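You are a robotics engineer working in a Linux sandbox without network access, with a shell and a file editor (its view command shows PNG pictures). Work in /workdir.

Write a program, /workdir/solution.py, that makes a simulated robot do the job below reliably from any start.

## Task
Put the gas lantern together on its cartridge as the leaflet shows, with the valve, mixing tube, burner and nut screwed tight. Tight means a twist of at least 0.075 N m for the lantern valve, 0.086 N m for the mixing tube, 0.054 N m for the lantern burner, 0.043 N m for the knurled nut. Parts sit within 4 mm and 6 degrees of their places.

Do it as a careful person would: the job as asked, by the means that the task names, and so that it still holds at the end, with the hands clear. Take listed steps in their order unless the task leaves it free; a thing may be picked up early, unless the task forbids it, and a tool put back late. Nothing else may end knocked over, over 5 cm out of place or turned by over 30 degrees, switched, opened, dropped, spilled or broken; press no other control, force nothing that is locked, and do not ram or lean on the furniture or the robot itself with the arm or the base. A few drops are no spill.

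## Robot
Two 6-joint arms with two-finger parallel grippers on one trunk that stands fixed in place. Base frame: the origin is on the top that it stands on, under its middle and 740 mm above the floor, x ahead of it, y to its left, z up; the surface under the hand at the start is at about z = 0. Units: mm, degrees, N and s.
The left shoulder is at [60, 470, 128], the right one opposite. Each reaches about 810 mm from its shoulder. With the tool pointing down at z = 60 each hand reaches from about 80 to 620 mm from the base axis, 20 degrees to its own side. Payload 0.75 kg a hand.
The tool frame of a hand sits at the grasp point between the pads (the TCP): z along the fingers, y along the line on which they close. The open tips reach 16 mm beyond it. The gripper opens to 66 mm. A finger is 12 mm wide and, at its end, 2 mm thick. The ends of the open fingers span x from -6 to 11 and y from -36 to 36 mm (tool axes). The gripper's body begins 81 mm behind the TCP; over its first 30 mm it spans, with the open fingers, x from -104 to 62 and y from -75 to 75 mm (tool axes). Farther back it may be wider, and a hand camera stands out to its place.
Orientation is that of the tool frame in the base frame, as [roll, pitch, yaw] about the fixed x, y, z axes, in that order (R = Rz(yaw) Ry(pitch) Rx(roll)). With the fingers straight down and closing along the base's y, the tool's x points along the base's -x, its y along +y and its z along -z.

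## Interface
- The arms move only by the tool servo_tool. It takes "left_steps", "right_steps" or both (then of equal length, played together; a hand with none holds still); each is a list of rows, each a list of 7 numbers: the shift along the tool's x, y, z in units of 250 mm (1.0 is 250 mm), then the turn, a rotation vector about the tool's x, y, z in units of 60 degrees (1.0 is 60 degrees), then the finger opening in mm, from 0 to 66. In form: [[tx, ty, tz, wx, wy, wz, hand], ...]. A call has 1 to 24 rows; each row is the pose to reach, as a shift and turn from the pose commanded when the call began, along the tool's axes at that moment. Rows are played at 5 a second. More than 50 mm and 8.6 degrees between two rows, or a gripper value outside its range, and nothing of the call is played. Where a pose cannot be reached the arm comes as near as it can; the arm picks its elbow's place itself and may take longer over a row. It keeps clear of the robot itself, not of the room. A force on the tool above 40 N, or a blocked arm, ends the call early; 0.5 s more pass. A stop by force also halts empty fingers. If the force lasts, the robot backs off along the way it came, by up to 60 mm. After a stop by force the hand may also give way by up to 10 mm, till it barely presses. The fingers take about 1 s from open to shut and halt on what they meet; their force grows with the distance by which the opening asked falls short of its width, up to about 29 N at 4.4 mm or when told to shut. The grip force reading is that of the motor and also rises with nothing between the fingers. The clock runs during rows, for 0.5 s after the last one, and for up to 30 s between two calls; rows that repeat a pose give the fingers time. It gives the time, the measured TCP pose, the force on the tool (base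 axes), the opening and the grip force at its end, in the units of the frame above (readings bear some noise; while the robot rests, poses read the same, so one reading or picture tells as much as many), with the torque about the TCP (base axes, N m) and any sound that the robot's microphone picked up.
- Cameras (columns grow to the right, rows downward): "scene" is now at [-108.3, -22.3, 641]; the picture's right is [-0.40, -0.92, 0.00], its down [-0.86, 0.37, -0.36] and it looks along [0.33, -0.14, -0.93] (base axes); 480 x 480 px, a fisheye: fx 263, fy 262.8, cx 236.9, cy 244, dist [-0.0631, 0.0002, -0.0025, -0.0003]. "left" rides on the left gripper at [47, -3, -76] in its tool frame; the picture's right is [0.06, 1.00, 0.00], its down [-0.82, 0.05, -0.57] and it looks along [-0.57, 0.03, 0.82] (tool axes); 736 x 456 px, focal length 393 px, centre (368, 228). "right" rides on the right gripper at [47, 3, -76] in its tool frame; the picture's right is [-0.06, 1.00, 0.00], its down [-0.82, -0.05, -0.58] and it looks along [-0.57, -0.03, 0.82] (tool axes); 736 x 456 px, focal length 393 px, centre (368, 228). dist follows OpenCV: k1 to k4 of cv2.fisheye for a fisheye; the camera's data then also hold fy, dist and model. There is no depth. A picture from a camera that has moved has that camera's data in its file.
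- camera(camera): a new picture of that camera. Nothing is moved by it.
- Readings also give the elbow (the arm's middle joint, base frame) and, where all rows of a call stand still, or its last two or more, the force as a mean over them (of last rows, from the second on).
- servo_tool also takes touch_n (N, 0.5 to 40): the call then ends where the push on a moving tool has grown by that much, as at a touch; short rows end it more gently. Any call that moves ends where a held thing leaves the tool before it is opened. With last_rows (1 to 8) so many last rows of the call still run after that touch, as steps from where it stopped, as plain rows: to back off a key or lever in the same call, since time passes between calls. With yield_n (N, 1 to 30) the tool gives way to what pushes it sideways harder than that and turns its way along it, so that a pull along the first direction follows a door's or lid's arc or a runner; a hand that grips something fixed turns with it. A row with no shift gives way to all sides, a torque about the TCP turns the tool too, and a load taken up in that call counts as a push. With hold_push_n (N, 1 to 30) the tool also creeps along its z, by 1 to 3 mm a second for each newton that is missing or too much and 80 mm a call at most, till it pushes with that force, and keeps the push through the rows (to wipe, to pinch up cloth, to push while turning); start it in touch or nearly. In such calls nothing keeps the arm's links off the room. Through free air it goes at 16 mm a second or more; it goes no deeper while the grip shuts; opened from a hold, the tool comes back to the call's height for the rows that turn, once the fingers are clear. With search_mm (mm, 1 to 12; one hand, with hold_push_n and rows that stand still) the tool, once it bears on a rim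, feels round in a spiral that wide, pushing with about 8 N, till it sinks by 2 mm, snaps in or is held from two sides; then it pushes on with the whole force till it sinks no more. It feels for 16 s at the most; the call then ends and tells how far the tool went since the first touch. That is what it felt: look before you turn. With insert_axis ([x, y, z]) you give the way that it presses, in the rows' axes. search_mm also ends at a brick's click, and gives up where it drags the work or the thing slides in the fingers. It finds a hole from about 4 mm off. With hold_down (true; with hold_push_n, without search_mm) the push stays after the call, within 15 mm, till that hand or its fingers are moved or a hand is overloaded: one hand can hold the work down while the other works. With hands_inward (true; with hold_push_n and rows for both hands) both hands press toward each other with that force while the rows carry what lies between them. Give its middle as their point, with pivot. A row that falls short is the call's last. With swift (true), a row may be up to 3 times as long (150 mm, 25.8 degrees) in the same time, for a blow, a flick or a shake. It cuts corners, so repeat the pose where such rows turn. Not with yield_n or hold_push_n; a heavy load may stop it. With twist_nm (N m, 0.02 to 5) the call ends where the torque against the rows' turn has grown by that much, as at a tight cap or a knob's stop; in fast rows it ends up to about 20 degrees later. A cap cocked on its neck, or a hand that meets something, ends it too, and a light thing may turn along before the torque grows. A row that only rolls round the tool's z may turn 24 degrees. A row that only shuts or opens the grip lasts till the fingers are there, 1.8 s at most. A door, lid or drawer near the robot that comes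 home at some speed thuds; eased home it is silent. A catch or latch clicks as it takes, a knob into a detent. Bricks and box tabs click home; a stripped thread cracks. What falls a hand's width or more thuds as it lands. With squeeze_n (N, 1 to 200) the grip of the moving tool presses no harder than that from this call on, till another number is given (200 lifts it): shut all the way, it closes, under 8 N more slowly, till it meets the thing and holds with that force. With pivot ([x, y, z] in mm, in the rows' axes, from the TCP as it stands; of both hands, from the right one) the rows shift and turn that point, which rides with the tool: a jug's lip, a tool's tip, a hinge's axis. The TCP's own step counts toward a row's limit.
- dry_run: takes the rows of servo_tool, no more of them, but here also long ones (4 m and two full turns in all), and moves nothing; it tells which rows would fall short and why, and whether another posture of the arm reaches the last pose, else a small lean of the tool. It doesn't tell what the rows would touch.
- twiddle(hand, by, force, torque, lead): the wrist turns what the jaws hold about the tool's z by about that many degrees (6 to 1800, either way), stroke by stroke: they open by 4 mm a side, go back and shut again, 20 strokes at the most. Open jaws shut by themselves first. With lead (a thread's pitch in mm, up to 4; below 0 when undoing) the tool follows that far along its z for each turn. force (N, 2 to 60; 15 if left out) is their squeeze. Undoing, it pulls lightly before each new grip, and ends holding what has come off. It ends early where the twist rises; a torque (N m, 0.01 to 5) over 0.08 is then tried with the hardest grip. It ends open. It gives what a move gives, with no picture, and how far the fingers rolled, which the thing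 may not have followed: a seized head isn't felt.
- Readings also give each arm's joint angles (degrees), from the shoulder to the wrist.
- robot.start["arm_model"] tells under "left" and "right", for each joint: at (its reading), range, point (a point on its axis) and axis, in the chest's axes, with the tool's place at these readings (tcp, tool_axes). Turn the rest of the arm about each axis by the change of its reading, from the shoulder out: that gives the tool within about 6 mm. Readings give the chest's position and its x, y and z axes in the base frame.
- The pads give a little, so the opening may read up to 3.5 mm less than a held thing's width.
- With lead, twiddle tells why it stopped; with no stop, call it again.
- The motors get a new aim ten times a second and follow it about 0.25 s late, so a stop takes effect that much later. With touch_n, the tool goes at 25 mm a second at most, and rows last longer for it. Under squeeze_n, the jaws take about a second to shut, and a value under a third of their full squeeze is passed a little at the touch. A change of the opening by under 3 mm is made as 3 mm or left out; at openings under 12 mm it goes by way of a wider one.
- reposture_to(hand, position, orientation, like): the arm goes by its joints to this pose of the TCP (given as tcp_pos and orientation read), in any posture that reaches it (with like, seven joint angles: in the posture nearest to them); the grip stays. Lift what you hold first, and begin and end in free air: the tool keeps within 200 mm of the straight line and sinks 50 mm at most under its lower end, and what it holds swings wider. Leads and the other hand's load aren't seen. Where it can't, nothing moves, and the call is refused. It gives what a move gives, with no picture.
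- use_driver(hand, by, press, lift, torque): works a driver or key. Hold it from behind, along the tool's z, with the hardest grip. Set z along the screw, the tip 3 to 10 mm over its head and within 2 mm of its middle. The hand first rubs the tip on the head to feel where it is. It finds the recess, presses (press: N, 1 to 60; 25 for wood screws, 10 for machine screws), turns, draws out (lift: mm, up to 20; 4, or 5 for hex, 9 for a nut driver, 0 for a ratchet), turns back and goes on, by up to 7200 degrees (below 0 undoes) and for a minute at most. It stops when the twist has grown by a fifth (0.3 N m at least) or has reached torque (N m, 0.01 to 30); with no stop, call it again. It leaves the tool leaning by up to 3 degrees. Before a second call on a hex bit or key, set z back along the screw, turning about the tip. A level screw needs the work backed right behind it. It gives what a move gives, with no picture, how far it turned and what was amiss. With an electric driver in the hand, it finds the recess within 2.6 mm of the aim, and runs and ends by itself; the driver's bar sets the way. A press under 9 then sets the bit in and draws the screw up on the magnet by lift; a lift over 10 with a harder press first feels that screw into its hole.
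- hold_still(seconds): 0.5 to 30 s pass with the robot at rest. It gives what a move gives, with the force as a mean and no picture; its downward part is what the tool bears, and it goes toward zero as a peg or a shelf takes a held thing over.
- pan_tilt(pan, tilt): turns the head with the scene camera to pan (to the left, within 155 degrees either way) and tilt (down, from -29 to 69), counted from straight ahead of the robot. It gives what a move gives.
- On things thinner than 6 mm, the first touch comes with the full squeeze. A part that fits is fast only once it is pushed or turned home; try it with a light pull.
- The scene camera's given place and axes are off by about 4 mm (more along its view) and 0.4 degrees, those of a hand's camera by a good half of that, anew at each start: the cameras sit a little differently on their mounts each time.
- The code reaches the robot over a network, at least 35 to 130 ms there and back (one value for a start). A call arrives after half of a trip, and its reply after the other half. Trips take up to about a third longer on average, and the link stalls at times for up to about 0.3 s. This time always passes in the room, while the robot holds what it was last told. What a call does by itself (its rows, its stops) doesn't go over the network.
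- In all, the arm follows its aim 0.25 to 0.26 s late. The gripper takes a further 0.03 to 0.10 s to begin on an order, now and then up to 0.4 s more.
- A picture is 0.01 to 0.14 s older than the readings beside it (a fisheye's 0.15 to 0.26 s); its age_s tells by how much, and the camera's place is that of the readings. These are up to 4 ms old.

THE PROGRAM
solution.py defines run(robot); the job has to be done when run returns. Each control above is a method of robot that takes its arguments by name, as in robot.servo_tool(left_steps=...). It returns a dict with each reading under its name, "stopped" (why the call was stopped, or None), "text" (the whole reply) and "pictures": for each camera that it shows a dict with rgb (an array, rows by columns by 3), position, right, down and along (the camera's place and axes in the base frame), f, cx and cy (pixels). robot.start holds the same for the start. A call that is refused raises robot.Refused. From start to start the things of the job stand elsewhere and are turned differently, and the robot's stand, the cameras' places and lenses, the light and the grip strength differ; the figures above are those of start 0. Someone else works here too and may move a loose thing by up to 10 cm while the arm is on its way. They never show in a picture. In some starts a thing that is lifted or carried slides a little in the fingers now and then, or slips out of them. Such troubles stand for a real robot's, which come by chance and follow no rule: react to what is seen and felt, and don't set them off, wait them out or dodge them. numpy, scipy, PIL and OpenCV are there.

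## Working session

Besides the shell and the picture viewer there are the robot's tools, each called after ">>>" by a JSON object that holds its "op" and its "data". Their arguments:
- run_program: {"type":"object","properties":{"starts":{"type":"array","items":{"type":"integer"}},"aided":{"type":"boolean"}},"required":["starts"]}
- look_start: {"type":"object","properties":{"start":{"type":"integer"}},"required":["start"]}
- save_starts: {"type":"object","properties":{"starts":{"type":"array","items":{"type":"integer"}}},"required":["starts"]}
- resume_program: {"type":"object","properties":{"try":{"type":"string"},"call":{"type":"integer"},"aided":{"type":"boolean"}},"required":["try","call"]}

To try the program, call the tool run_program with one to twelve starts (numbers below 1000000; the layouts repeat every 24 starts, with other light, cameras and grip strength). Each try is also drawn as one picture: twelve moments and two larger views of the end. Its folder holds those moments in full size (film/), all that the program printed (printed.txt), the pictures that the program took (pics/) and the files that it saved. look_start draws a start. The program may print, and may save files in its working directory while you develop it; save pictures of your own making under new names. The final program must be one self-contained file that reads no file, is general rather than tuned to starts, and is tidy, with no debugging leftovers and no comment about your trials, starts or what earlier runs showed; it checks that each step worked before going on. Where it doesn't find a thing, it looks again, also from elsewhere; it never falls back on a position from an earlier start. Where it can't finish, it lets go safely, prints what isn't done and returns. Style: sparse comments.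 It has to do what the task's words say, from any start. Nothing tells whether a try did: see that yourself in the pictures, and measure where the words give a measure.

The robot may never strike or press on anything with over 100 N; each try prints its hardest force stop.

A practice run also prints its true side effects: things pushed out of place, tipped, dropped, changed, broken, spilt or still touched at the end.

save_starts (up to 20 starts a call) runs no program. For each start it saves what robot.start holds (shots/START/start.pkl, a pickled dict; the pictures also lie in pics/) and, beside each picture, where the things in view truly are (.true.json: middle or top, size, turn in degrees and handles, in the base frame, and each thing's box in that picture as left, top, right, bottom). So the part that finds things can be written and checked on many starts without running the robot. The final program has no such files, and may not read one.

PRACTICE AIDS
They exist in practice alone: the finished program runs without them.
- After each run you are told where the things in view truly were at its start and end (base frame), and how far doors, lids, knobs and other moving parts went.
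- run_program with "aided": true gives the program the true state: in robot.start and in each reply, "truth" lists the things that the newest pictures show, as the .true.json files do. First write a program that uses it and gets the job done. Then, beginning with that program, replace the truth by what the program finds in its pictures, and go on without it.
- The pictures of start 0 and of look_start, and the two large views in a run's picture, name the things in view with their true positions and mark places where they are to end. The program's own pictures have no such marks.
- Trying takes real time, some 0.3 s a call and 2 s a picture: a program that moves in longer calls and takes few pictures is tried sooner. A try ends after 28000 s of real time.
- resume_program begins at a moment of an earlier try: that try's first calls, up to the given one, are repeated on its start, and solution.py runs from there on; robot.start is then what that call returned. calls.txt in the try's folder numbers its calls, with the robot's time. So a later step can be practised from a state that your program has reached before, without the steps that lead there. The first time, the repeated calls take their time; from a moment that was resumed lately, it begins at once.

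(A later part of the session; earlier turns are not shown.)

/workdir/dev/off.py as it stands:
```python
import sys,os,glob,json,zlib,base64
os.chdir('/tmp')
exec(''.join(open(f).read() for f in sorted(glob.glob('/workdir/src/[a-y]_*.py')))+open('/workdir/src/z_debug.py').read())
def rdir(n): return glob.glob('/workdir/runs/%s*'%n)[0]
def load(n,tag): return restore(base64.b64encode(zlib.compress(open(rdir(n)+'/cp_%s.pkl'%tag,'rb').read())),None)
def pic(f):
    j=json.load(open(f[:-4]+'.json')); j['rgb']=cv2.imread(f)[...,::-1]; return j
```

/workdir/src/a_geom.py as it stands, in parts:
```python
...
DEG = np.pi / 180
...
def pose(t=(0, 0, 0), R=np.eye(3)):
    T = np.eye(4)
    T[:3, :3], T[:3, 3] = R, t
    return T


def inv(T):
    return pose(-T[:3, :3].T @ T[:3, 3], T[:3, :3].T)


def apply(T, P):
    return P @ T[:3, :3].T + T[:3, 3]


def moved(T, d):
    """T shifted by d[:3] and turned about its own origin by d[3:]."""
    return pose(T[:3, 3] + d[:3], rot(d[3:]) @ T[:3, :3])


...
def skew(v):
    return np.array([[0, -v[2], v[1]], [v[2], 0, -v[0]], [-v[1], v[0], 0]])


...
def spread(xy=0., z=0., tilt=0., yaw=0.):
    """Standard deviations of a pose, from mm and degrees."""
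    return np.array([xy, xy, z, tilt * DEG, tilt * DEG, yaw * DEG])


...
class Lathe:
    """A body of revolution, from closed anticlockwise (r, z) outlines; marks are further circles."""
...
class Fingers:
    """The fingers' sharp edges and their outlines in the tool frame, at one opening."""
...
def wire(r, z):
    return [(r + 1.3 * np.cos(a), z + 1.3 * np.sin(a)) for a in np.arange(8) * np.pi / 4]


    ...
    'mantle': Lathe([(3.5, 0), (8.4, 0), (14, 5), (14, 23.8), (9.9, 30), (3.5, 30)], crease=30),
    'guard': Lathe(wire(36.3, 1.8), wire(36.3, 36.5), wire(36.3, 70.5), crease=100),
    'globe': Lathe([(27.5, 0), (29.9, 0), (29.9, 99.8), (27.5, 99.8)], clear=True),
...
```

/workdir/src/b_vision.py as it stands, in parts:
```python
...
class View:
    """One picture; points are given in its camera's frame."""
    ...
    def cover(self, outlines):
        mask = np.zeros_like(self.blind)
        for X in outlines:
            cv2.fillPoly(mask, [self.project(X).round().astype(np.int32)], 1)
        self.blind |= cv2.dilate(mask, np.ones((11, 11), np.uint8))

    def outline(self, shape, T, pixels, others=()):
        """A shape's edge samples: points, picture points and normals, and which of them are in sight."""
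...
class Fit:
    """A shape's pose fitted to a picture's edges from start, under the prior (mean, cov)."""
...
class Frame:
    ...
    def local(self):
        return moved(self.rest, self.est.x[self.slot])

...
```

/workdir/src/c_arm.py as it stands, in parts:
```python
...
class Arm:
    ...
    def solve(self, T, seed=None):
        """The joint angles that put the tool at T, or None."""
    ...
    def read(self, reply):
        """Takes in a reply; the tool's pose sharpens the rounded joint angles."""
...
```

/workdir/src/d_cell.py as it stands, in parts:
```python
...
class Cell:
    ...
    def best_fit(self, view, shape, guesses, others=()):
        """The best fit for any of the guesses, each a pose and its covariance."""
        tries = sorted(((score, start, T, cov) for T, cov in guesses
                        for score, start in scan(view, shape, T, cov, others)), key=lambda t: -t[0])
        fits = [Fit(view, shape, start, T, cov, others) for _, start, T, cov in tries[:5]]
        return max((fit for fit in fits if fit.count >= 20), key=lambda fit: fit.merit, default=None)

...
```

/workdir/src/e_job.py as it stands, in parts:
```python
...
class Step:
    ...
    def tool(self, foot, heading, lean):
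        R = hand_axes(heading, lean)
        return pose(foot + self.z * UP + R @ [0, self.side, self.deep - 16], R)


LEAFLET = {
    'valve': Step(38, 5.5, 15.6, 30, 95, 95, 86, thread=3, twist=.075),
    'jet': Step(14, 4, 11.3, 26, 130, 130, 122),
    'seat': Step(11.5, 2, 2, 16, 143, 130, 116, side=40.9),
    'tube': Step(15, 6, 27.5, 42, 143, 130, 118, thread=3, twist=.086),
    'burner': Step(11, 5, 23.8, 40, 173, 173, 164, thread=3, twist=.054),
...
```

View /tmp/m.jpg

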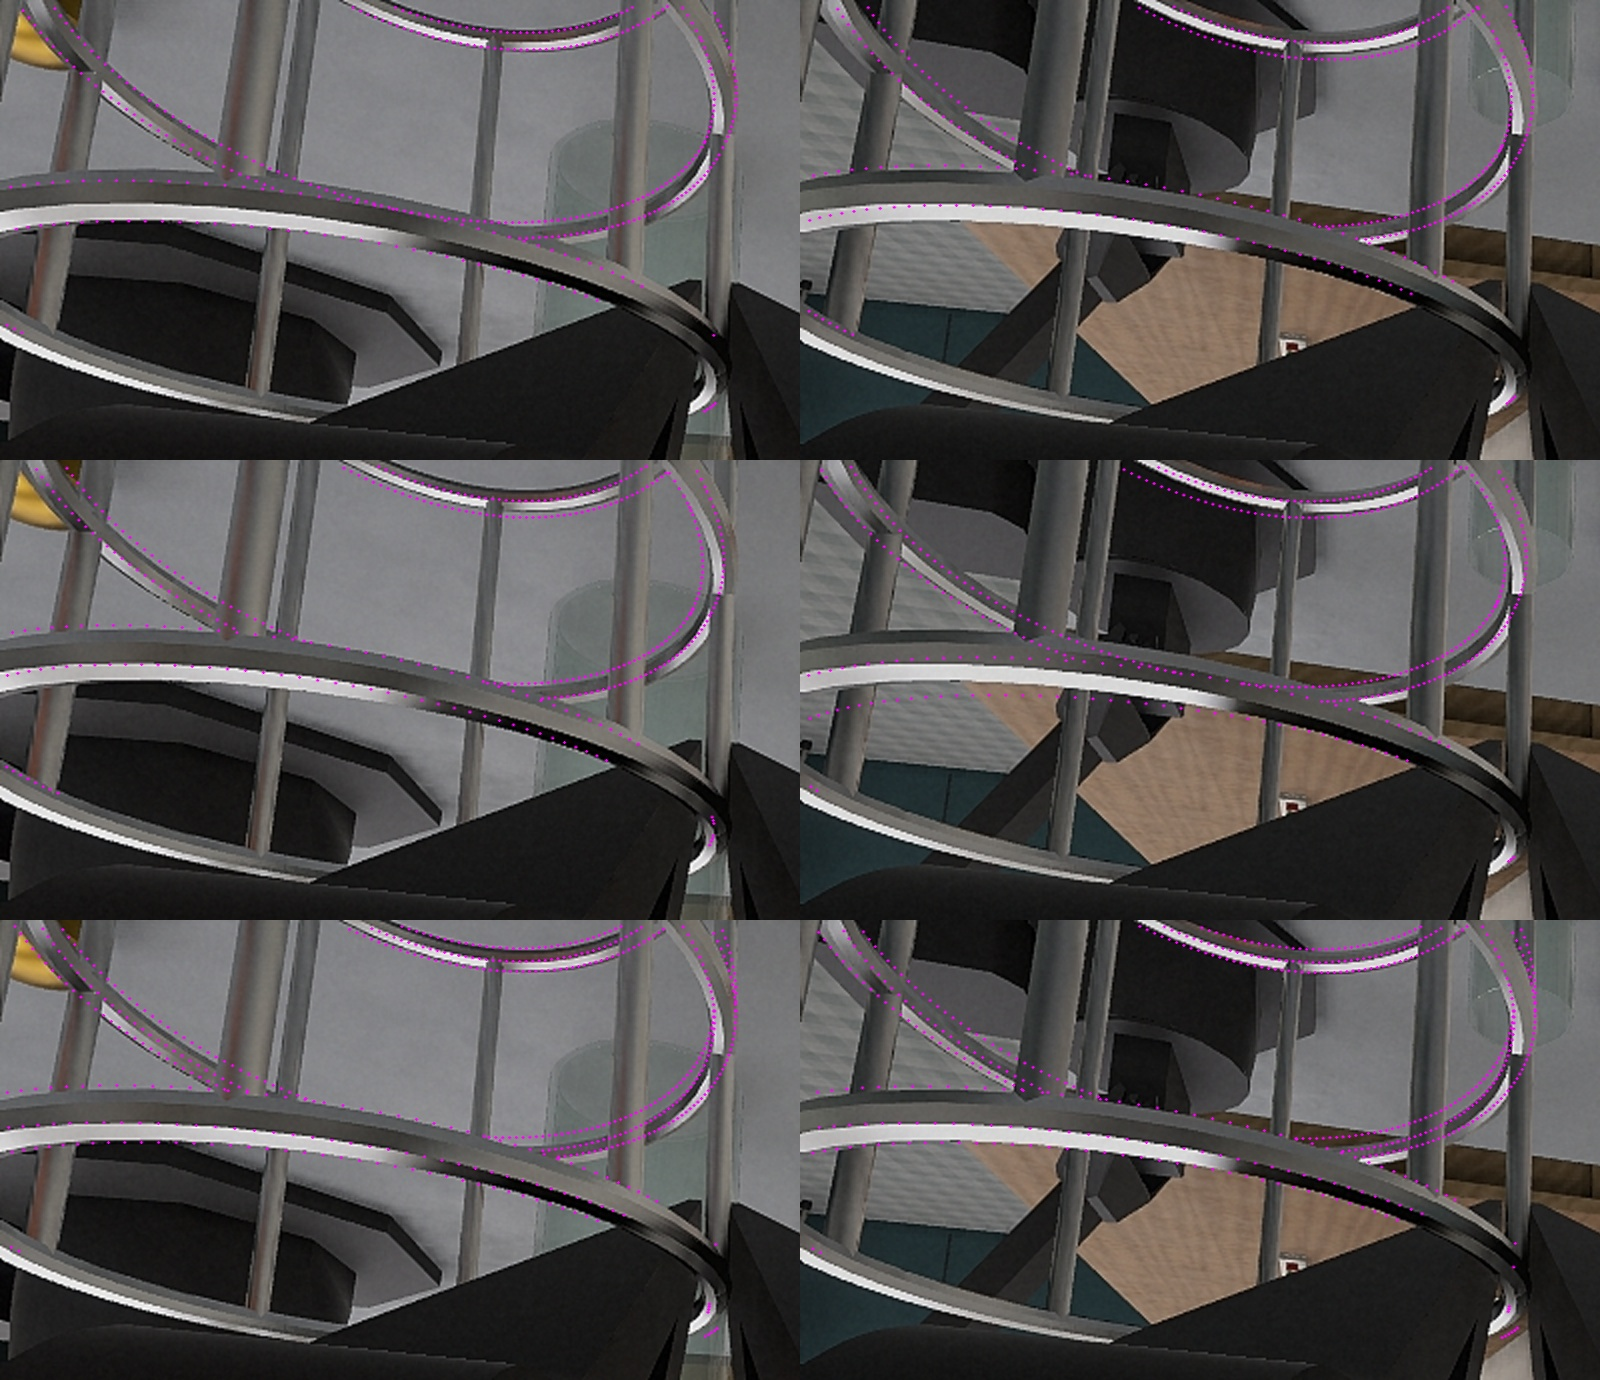

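```bash
cd /workdir && python3 - <<'E'
import json,glob
for t in json.load(open(glob.glob('/workdir/shots/0/**/*scene.true.json',recursive=True)[0]))['things'] if 0 else []: pass
f=glob.glob('/workdir/shots/0/**/*scene.true.json',recursive=True)[0]
j=json.load(open(f)); 
for t in (j if isinstance(j,list) else j.get('things',j)): print(t['name'],t['size'],t.get('foot_top_z'))
import cv2
a=cv2.imread('/workdir/runs/017_start21/pics/426_left.png'); b=cv2.imread('/workdir/runs/017_start21/pics/398_left.png')
import numpy as np
cv2.imwrite('/tmp/m.jpg',np.vstack([cv2.resize(a[0:150,70:420],None,fx=4,fy=4,interpolation=cv2.INTER_CUBIC),cv2.resize(b[0:150,50:400],None,fx=4,fy=4,interpolation=cv2.INTER_CUBIC)]))
E
```

```text
globe seat [84.0, 84.0, 15.0] [0.0, 15.0]
mesh mantle [28.0, 28.0, 30.0] [0.0, 30.0]
wire guard [76.0, 76.0, 72.0] [0.0, 72.0]
glass globe [60.0, 60.0, 100.0] [0.0, 100.0]
heat shield [66.0, 66.0, 14.0] [0.0, 14.0]
lantern hood [94.0, 94.0, 25.0] [0.0, 25.0]
lantern valve [32.0, 51.0, 44.0] [0.0, 44.0]
mixing tube [28.0, 28.0, 55.0] [0.0, 55.0]
lantern burner [24.0, 24.0, 94.0] [0.0, 94.0]
knurled nut [26.0, 26.0, 20.0] [0.0, 20.0]
gas cartridge [135.0, 131.0, 95.0] [0.0, 95.0]
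lantern leaflet [420.0, 193.0, 265.0] [0.0, 265.0]
jet holder [44.0, 44.0, 12.0] [0.0, 12.0]
```

View /tmp/m.jpg

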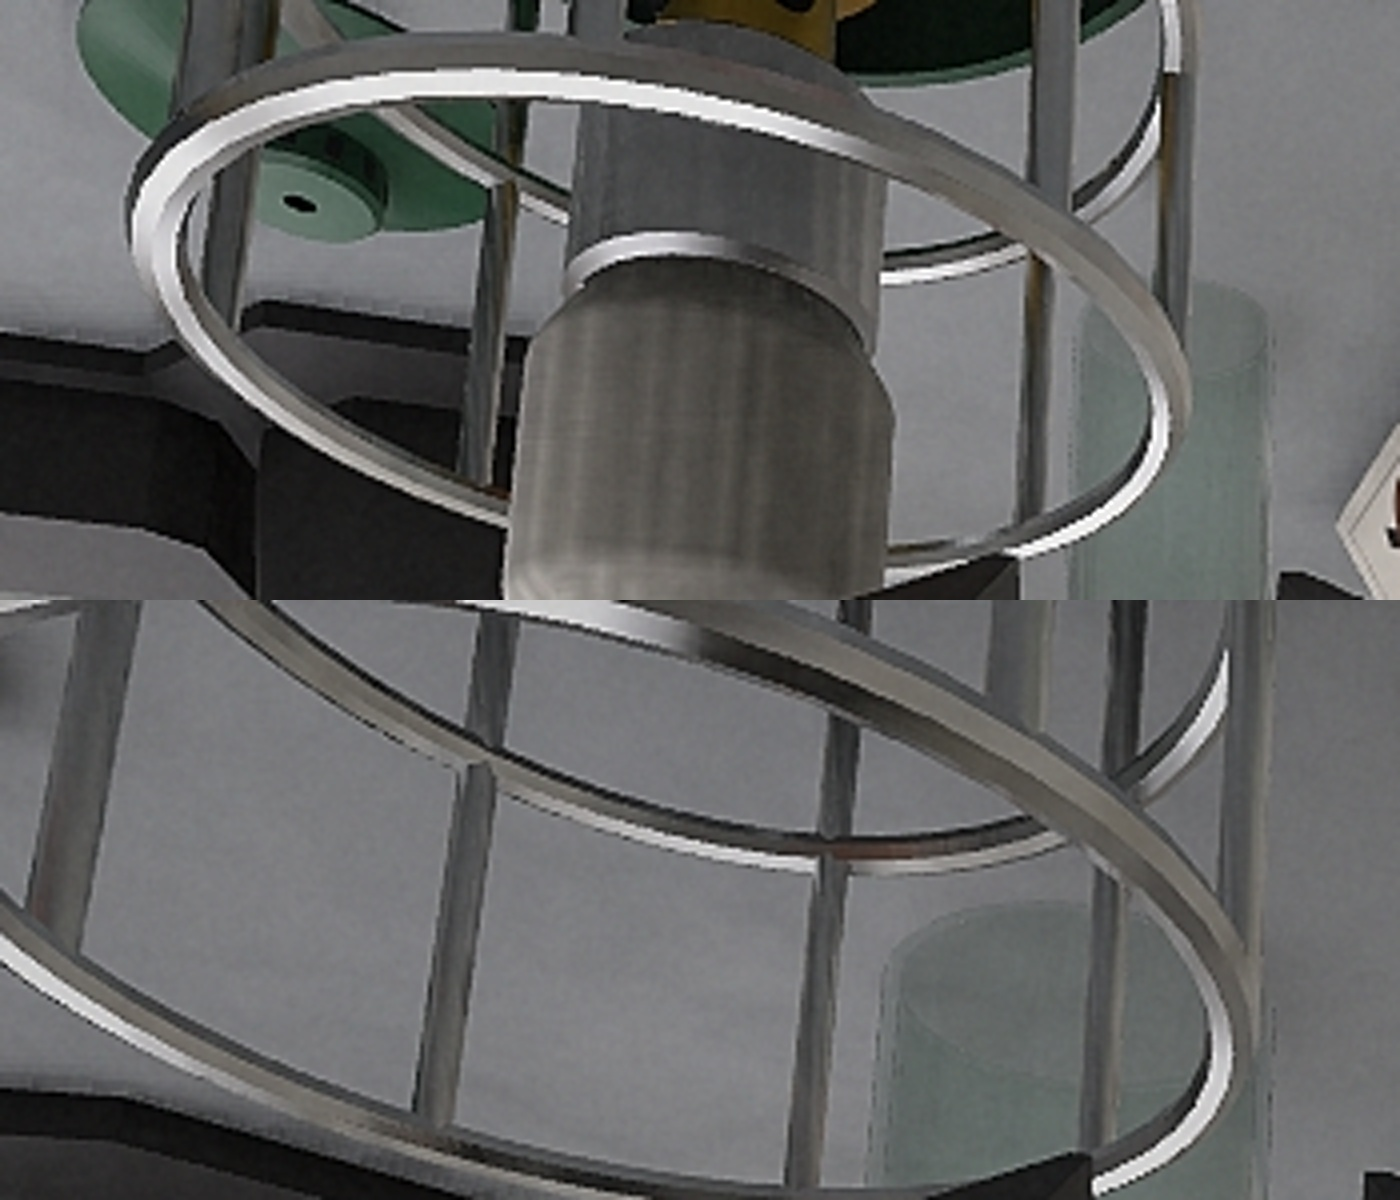

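```bash
cd /workdir && cat >> dev/off.py <<'E'
def sync(arm,p):
    """sets arm.q from a picture's given camera pose"""
    T=View(p).given@inv(arm.eye.rest)
    x=arm.est.x.copy(); arm.est.x[:]=0; q=arm.solve(T); arm.est.x[:]=x; arm.q=q
def shrunk(p,k):
    p=dict(p); p['rgb']=cv2.resize(p['rgb'],None,fx=1/k,fy=1/k,interpolation=cv2.INTER_AREA); p['f']/=k; p['cx']/=k; p['cy']/=k; return p
def over(v,sh,T,z=2,im=None):
    if im is None: im=cv2.resize(v.rgb,None,fx=z,fy=z,interpolation=cv2.INTER_CUBIC)
    X,u,_,seen=v.outline(sh,T,4)
    for x in (u[seen]+.5)*z-.5: cv2.circle(im,(int(x[0]*8),int(x[1]*8)),7,(255,0,255),-1,cv2.LINE_AA,3)
    return im
E
cat > dev/t3.py <<'E'
exec(open('/workdir/dev/off.py').read())
data=[]
for tag,f,w in (('mantle','396_left.png',16),('mantle','398_left.png',16),('guard_held','406_left.png',3.2),('guard_held','409_left.png',3.2),('guard','426_left.png',16)):
    c=load('017',tag); arm=c.arms[0]; part=c.parts['guard']; p=pic(rdir('017')+'/pics/'+f); sync(arm,p)
    T0=inv(arm.eye.T)@part.T
    vs=[View(shrunk(p,k)) for k in (1,2)]
    for v in vs: v.cover([apply(inv(arm.eye.local),o) for o in Fingers(w).outlines])
    cov=np.diag(spread(1.5,1.5,1.5,1.5)**2)
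    sh=Lathe(*[[(36.2+1.7*np.cos(a),z+1.7*np.sin(a)) for a in np.arange(8)*np.pi/4] for z in (1.8,36,70.2)],crease=100)
    fit=c.best_fit(vs[1],sh,[(T0,cov)]); print(f,fit.tag); data.append([vs,fit.T,cov])
def shape(n,ph,p,crease=25):
    R,r,z0,z1,z2=p
    return Lathe(*[[(R+r*np.cos(a),z+r*np.sin(a)) for a in (np.arange(n)+ph)*2*np.pi/n] for z in (z0,z1,z2)],crease=crease)
def ev(sh,k=0): return np.array([Fit(vs[k],sh,Fit(vs[1],sh,T,T,cov).T,T,cov).score for vs,T,cov in data])
for n,ph in ((6,0),(6,.5),(8,0),(8,.5)):
    p=np.array([36.2,1.7,1.8,36,70.2]); b=ev(shape(n,ph,p)).mean()
    for s in (.3,.15):
        for _ in range(2):
            for i in (1,0,2,3):
                for sg in (1,-1):
                    q=p.copy(); q[i]+=sg*s; e=ev(shape(n,ph,q)).mean()
                    if e>b: p,b=q,e; break
    print(n,ph,p,ev(shape(n,ph,p)),ev(shape(n,ph,p),1),ev(shape(n,ph,p,100),1),flush=True)
E
time python3 dev/t3.py
```

```text
396_left.png fingers score 0.73 n 67 share 0.14 d 182 (0.1s)
398_left.png fingers score 0.52 n 210 share 0.36 d 153 (0.1s)
406_left.png fingers score 0.49 n 239 share 0.34 d 132 (0.1s)
409_left.png fingers score 0.47 n 193 share 0.30 d 134 (0.1s)
426_left.png fingers score 0.51 n 213 share 0.45 d 179 (0.1s)
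6 0 [36.8   1.4   1.65 36.   70.2 ] [0.68 0.46 0.4  0.37 0.4 ] [0.64 0.57 0.45 0.5  0.48] [0.73 0.53 0.5  0.48 0.49]
6 0.5 [36.35  1.4   1.5  36.3  70.2 ] [0.68 0.61 0.46 0.39 0.49] [0.6  0.58 0.53 0.48 0.53] [0.67 0.58 0.52 0.53 0.49]
8 0 [36.35  1.7   1.8  36.3  70.2 ] [0.72 0.64 0.42 0.38 0.47] [0.66 0.59 0.49 0.45 0.54] [0.74 0.52 0.49 0.48 0.53]
8 0.5 [36.65  1.55  1.35 36.45 70.2 ] [0.55 0.46 0.35 0.38 0.41] [0.62 0.52 0.44 0.45 0.48] [0.74 0.58 0.51 0.48 0.53]
real	0m27.441s
user	0m27.811s
sys	0m0.069s
```

```bash
cd /workdir && cat >> dev/t3.py <<'E'
E
python3 - <<'E'
src=open('/workdir/dev/t3.py').read().split("for n,ph in")[0]
exec(src)
rng=np.random.default_rng(0)
ims=[]
for n,ph,p in ((8,0,[36.4,1.6,1.6,36,70.4]),(6,.5,[36.4,1.6,1.6,36,70.4]),(6,0,[36.4,1.6,1.6,36,70.4])):
    sh=shape(n,ph,p)
    for k in (1,2):
        vs,T,cov=data[k]; best=Fit(vs[0],sh,T,T,cov*4)
        for i in range(60):
            S=moved(best.T,rng.normal(size=6)*spread(.5,.7,.6,.6))
            f=Fit(vs[0],sh,S,T,cov*4)
            if f.score>best.score: best=f
        print(n,ph,best.score,(arm.eye.local@best.T)[:3,3],np.degrees(np.arcsin((arm.eye.local@best.T)[:3,2])))
        ims.append(over(vs[0],sh,best.T)[:440,:800])
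cv2.imwrite('/tmp/m.jpg',np.vstack([np.hstack(ims[i:i+2]) for i in (0,2,4)])[...,::-1])
E
```

```text
396_left.png fingers score 0.73 n 67 share 0.14 d 182 (0.1s)
398_left.png fingers score 0.52 n 210 share 0.36 d 153 (0.1s)
406_left.png fingers score 0.49 n 239 share 0.34 d 132 (0.1s)
409_left.png fingers score 0.47 n 193 share 0.30 d 134 (0.1s)
426_left.png fingers score 0.51 n 213 share 0.45 d 179 (0.1s)
8 0 0.5145270024568438 [ 63.83 -37.8   73.27] [-45.25   0.82 -44.74]
8 0 0.4472571169334592 [ 51.8  -36.84  49.35] [-46.14   0.72 -43.85]
6 0.5 0.5256415403009131 [ 63.99 -37.31  71.77] [-45.25   0.38 -44.75]
6 0.5 0.43316906294630986 [ 51.65 -36.68  48.53] [-45.62   0.62 -44.37]
6 0 0.5036594985618549 [ 63.02 -37.44  72.69] [-44.45   1.01 -45.53]
6 0 0.4085762367786123 [ 52.02 -36.68  49.62] [-45.69   0.93 -44.29]
```

View /tmp/m.jpg

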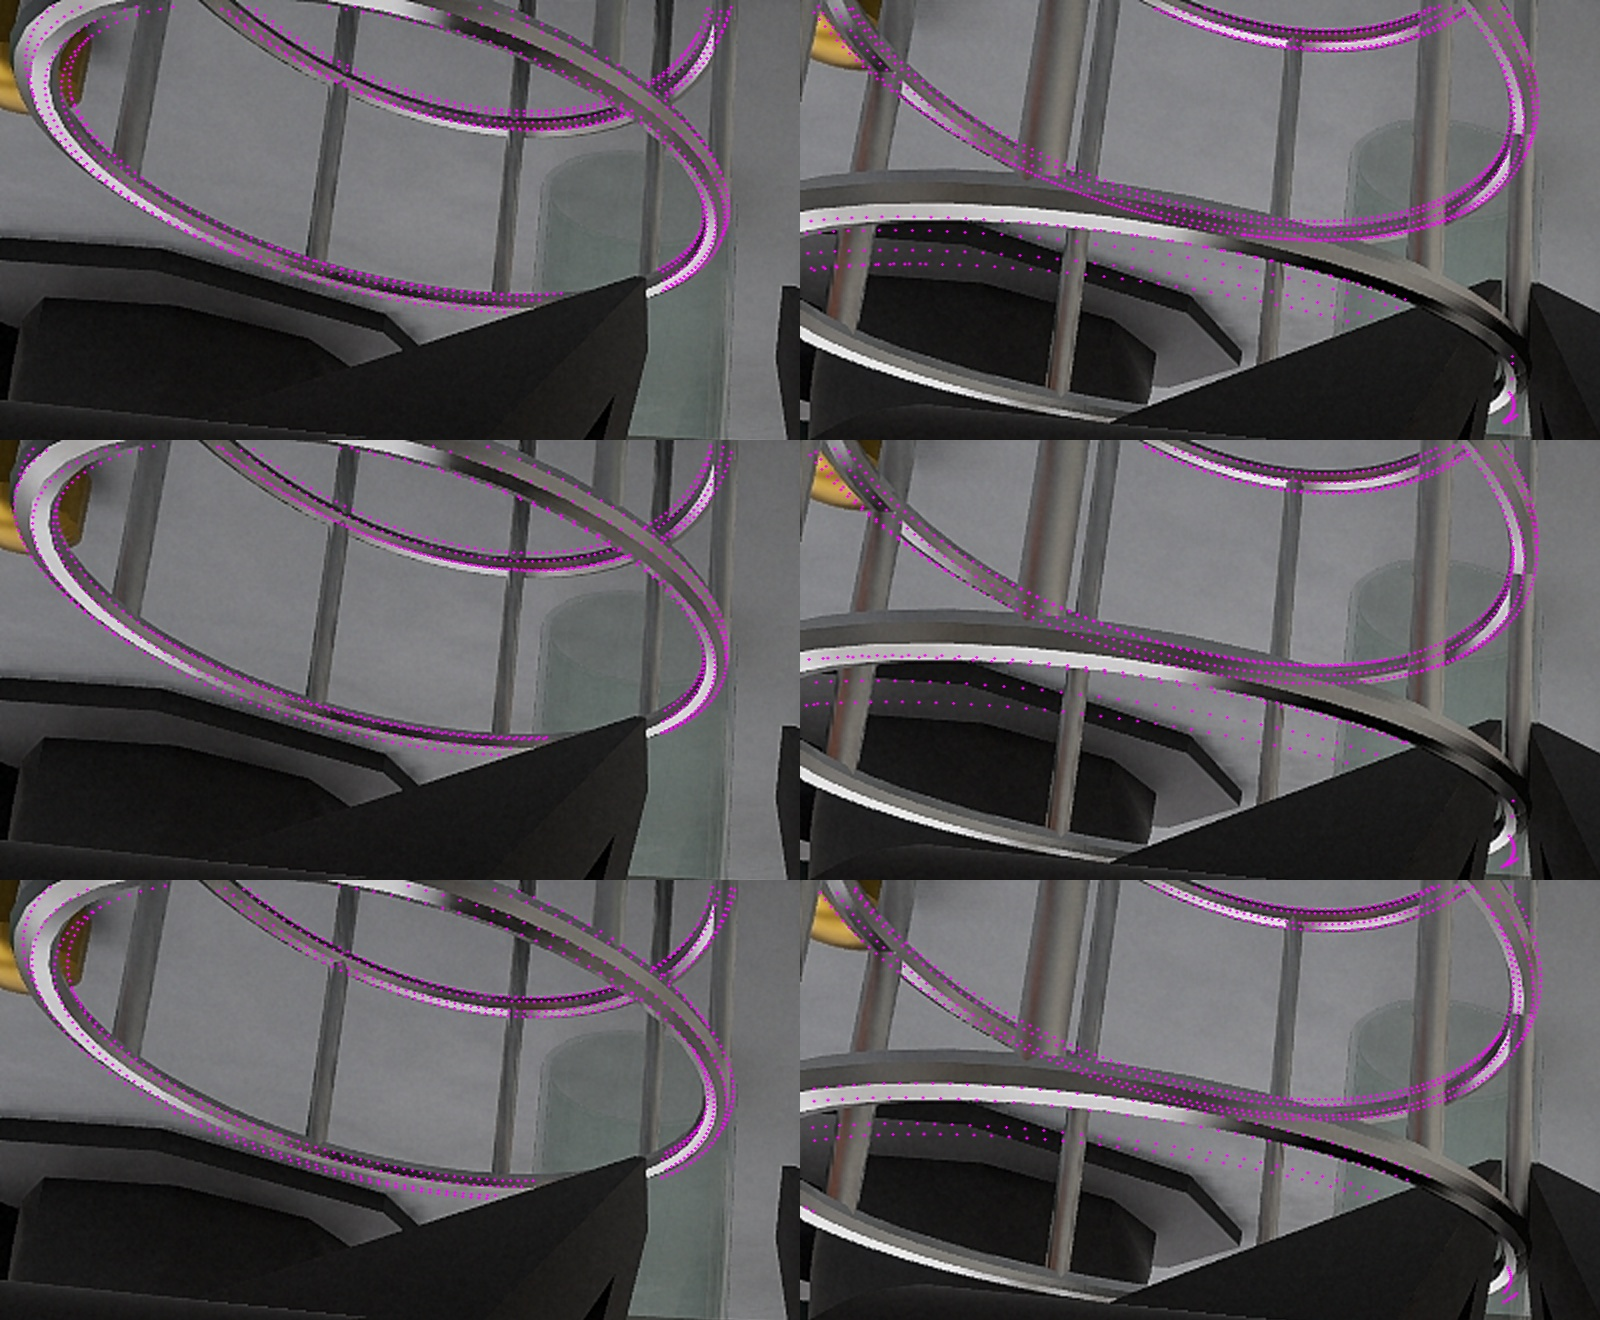

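```bash
cd /workdir && python3 - <<'E'
src=open('/workdir/dev/t3.py').read().split("for n,ph in")[0]
exec(src)
rng=np.random.default_rng(0)
def bestof(vs,sh,T,cov,n=10):
    best=Fit(vs[0],sh,Fit(vs[1],sh,T,T,cov*4).T,T,cov*4)
    for i in range(n):
        S=moved(best.T,rng.normal(size=6)*spread(.5,.7,.6,.6))
        f=Fit(vs[0],sh,Fit(vs[1],sh,S,T,cov*4).T,T,cov*4)
        if f.score>best.score: best=f
    return best
for z0 in (1.6,3,4.5):
  for z2 in (66.5,68,69,70.4):
    sh=shape(8,0,[36.4,1.6,z0,36,z2])
    print(z0,z2,np.array([bestof(vs,sh,T,cov).score for vs,T,cov in data[1:]]),flush=True)
E
```

```text
396_left.png fingers score 0.73 n 67 share 0.14 d 182 (0.1s)
398_left.png fingers score 0.52 n 210 share 0.36 d 153 (0.2s)
406_left.png fingers score 0.49 n 239 share 0.34 d 132 (0.1s)
409_left.png fingers score 0.47 n 193 share 0.30 d 134 (0.1s)
426_left.png fingers score 0.51 n 213 share 0.45 d 179 (0.1s)
1.6 66.5 [0.49 0.48 0.44 0.5 ]
1.6 68 [0.61 0.49 0.5  0.55]
1.6 69 [0.59 0.45 0.45 0.54]
1.6 70.4 [0.51 0.44 0.45 0.45]
3 66.5 [0.49 0.43 0.43 0.43]
3 68 [0.61 0.44 0.43 0.55]
3 69 [0.49 0.41 0.36 0.54]
3 70.4 [0.51 0.39 0.41 0.46]
4.5 66.5 [0.46 0.41 0.37 0.41]
4.5 68 [0.61 0.41 0.39 0.54]
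4.5 69 [0.59 0.42 0.38 0.53]
4.5 70.4 [0.51 0.4  0.34 0.46]
```

```bash
cd /workdir && python3 - <<'E'
src=open('/workdir/dev/t3.py').read().split("for n,ph in")[0]
exec(src)
rng=np.random.default_rng(0)
def bestof(vs,sh,T,cov,n=10):
    best=Fit(vs[0],sh,Fit(vs[1],sh,T,T,cov*4).T,T,cov*4)
    for i in range(n):
        S=moved(best.T,rng.normal(size=6)*spread(.5,.7,.6,.6))
        f=Fit(vs[0],sh,Fit(vs[1],sh,S,T,cov*4).T,T,cov*4)
        if f.score>best.score: best=f
    return best
D=data[1:]
for n,ph in ((8,0),(6,.5)):
  p=np.array([36.4,1.6,1.6,37,69.3]); sh=shape(n,ph,p)
  Ts=[bestof(vs,sh,T,cov,20).T for vs,T,cov in D]
  def ev(p):
    sh=shape(n,ph,p); f=[Fit(vs[0],sh,S,T,cov*4) for (vs,T,cov),S in zip(D,Ts)]
    return np.mean([x.score for x in f]),f
  b,F=ev(p)
  for s in (.5,.3,.15):
    for _ in range(3):
        for i in (3,2,1,0):
            for sg in (1,-1):
                q=p.copy(); q[i]+=sg*s*(.5 if i==1 else 1); e,f=ev(q)
                if e>b: p,b,F=q,e,f; Ts=[x.T for x in f]; break
  print(n,ph,p,[round(x.score,2) for x in F])
  if n==8:
    ims=[over(vs[0],shape(n,ph,p),x.T)[:440,:800] for (vs,_,_),x in zip(D,F)]
    cv2.imwrite('/tmp/m.jpg',np.vstack([np.hstack(ims[i:i+2]) for i in (0,2)])[...,::-1])
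E
```

```text
396_left.png fingers score 0.73 n 67 share 0.14 d 182 (0.1s)
398_left.png fingers score 0.52 n 210 share 0.36 d 153 (0.1s)
406_left.png fingers score 0.49 n 239 share 0.34 d 132 (0.1s)
409_left.png fingers score 0.47 n 193 share 0.30 d 134 (0.1s)
426_left.png fingers score 0.51 n 213 share 0.45 d 179 (0.1s)
8 0 [35.9   1.68  1.4  37.3  69.3 ] [np.float64(0.74), np.float64(0.67), np.float64(0.64), np.float64(0.61)]
6 0.5 [35.6   1.35  1.75 37.5  69.3 ] [np.float64(0.65), np.float64(0.58), np.float64(0.57), np.float64(0.59)]
```

View /tmp/m.jpg

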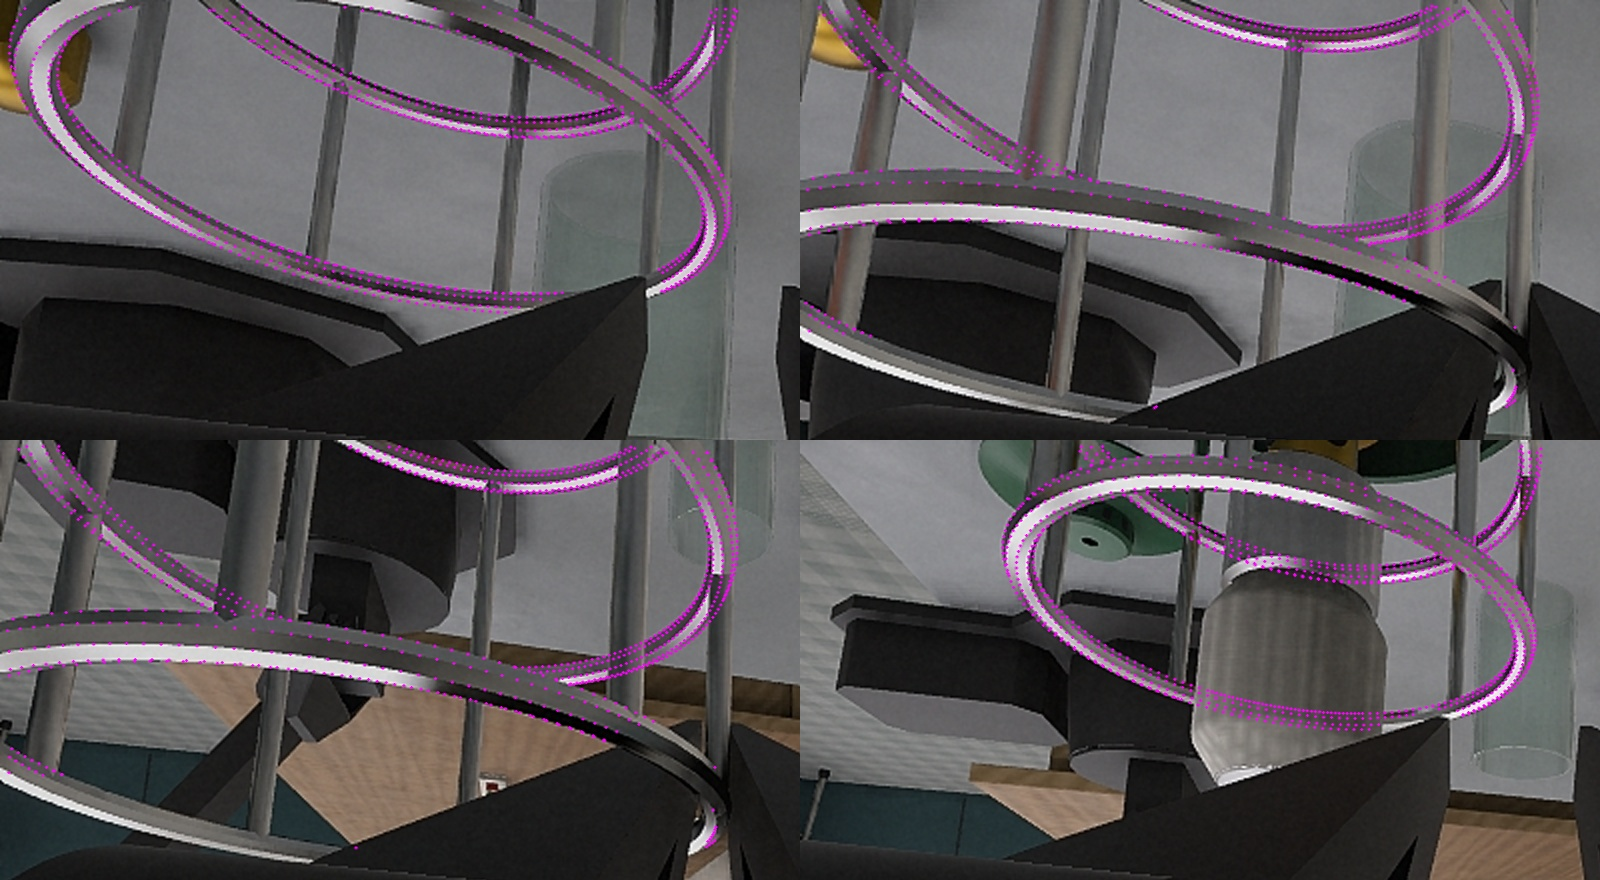

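```bash
cd /workdir && python3 - <<'E'
import re
s=open('/workdir/src/a_geom.py').read()
s=s.replace("return [(r + 1.3 * np.cos(a), z + 1.3 * np.sin(a))","return [(r + 1.7 * np.cos(a), z + 1.7 * np.sin(a))")
s=s.replace("Lathe(wire(36.3, 1.8), wire(36.3, 36.5), wire(36.3, 70.5), crease=100)","Lathe(wire(36.2, 1.7), wire(36.2, 38), wire(36.2, 70.2))")
open('/workdir/src/a_geom.py','w').write(s)
E
cat > dev/t4.py <<'E'
exec(open('/workdir/dev/off.py').read())
c=load('017','globe_held'); arm=c.arms[1]; part=arm.held
fs=sorted(glob.glob(rdir('018')+'/pics/*_right.png'))[-13:]
L0=inv(LEAFLET['globe'].tool(np.zeros(3),0,30*DEG))@pose([0,0,-1])
T0=inv(arm.eye.local)@L0
piv=apply(inv(arm.eye.local),np.array([0,0,14.])); L=np.eye(6); L[:3,3:]=-skew(T0[:3,3]-piv)
M=L@np.kron(np.eye(2),inv(arm.eye.local)[:3,:3])*np.array([2,.5,2,1*DEG,3*DEG,1*DEG]); cov=M@M.T
ims=[]
for f in fs+[rdir('017')+'/pics/442_right.png',rdir('017')+'/pics/444_right.png']:
    out=[]
    for k in (1,2,3):
        v=View(shrunk(pic(f),k)); v.cover([apply(inv(arm.eye.local),o) for o in Fingers(58.6).outlines])
        fit=c.best_fit(v,part.shape,[(T0,cov)]); S=arm.eye.local@fit.T
        out.append('%.2f %s %s'%(fit.score,S[:3,3].round(1),np.degrees(np.arcsin(S[:2,2])).round(1)))
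        if k==2: ims.append(over(v,part.shape,fit.T,3)[:450,300:800])
    print(f[-13:-10],*out,sep=' | ')
cv2.imwrite('/tmp/m.jpg',np.vstack([np.hstack(ims[i:i+3]) for i in (0,6,9,12)])[...,::-1])
E
python3 dev/t4.py
```

```text
443 | 0.39 [42.1 -0.2 87.6] [-29.3   0.2] | 0.40 [42.1 -0.  87.3] [-29.5  -0.1] | 0.43 [43.6  0.8 85.6] [-30.   -0.4]
445 | 0.38 [43.4  0.7 86.3] [-30.1  -0.5] | 0.41 [41.9  0.7 87.2] [-28.1  -0.3] | 0.44 [41.3 -0.1 87.9] [-27.9  -0. ]
447 | 0.35 [41.2 -0.2 88.5] [-29.3   0.6] | 0.39 [41.1  0.2 88.7] [-29.2   0.1] | 0.44 [41.7 -0.3 87.8] [-28.1   0. ]
449 | 0.39 [42.4 -0.3 87.4] [-29.9   0.3] | 0.41 [41.2  0.1 88.4] [-29.3   0.1] | 0.45 [41.2  0.2 88.3] [-29.3   0.1]
451 | 0.38 [42.6  0.5 87.2] [-30.   -0.2] | 0.43 [41.4  0.5 88.1] [-29.3  -0.3] | 0.48 [47.5 -0.2 81.7] [-34.9   0. ]
453 | 0.41 [43.4 -0.  86.4] [-31.3   0.1] | 0.47 [43.8 -0.1 85.5] [-30.2   0.1] | 0.45 [43.6  0.  85.2] [-31.   0.]
455 | 0.41 [43.9 -0.1 84.5] [-31.1   0.2] | 0.42 [40.6  1.9 88.1] [-28.9  -0.9] | 0.44 [42.3  1.8 86.6] [-30.7  -0.9]
457 | 0.46 [43.8 -0.  85.9] [-30.3   0.1] | 0.39 [41.8  1.7 88.4] [-29.5  -0.7] | 0.45 [44.   0.  85.7] [-30.2   0.1]
459 | 0.48 [43.8 -0.1 85.9] [-30.3   0.1] | 0.46 [43.9 -0.1 85.9] [-30.2   0.1] | 0.45 [44.   0.1 85.7] [-30.1   0. ]
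461 | 0.47 [43.7 -0.1 86.1] [-30.3   0.1] | 0.40 [40.4  0.9 88.8] [-28.9  -0.4] | 0.39 [44.9 -1.4 84.3] [-30.5   0.7]
463 | 0.36 [42.9 -0.6 86.8] [-29.7   0.4] | 0.36 [41.4 -1.8 88.7] [-29.6   0.8] | 0.40 [41.9 -0.8 87.6] [-29.2   0.5]
466 | 0.38 [41.5  1.6 89. ] [-29.9  -0.4] | 0.39 [41.8  1.8 88.3] [-29.4  -0.8] | 0.29 [39.5  0.4 90. ] [-27.3  -0.1]
468 | 0.38 [41.5  1.6 89. ] [-29.9  -0.3] | 0.40 [43.1  0.8 86.6] [-29.8  -0.4] | 0.33 [33.5 -0.1 88.2] [-24.3   0.2]
442 | 0.34 [47.9  0.3 91. ] [-30.   -0.1] | 0.42 [47.7 -0.4 91.9] [-30.1   0.1] | 0.36 [43.8 -0.1 89.2] [-27.1   0.1]
444 | 0.27 [53.8  1.1 85.1] [-34.1  -0.6] | 0.32 [52.9  1.  86.1] [-33.8  -0.5] | 0.38 [52.4  0.9 86.3] [-33.5  -0.4]
```

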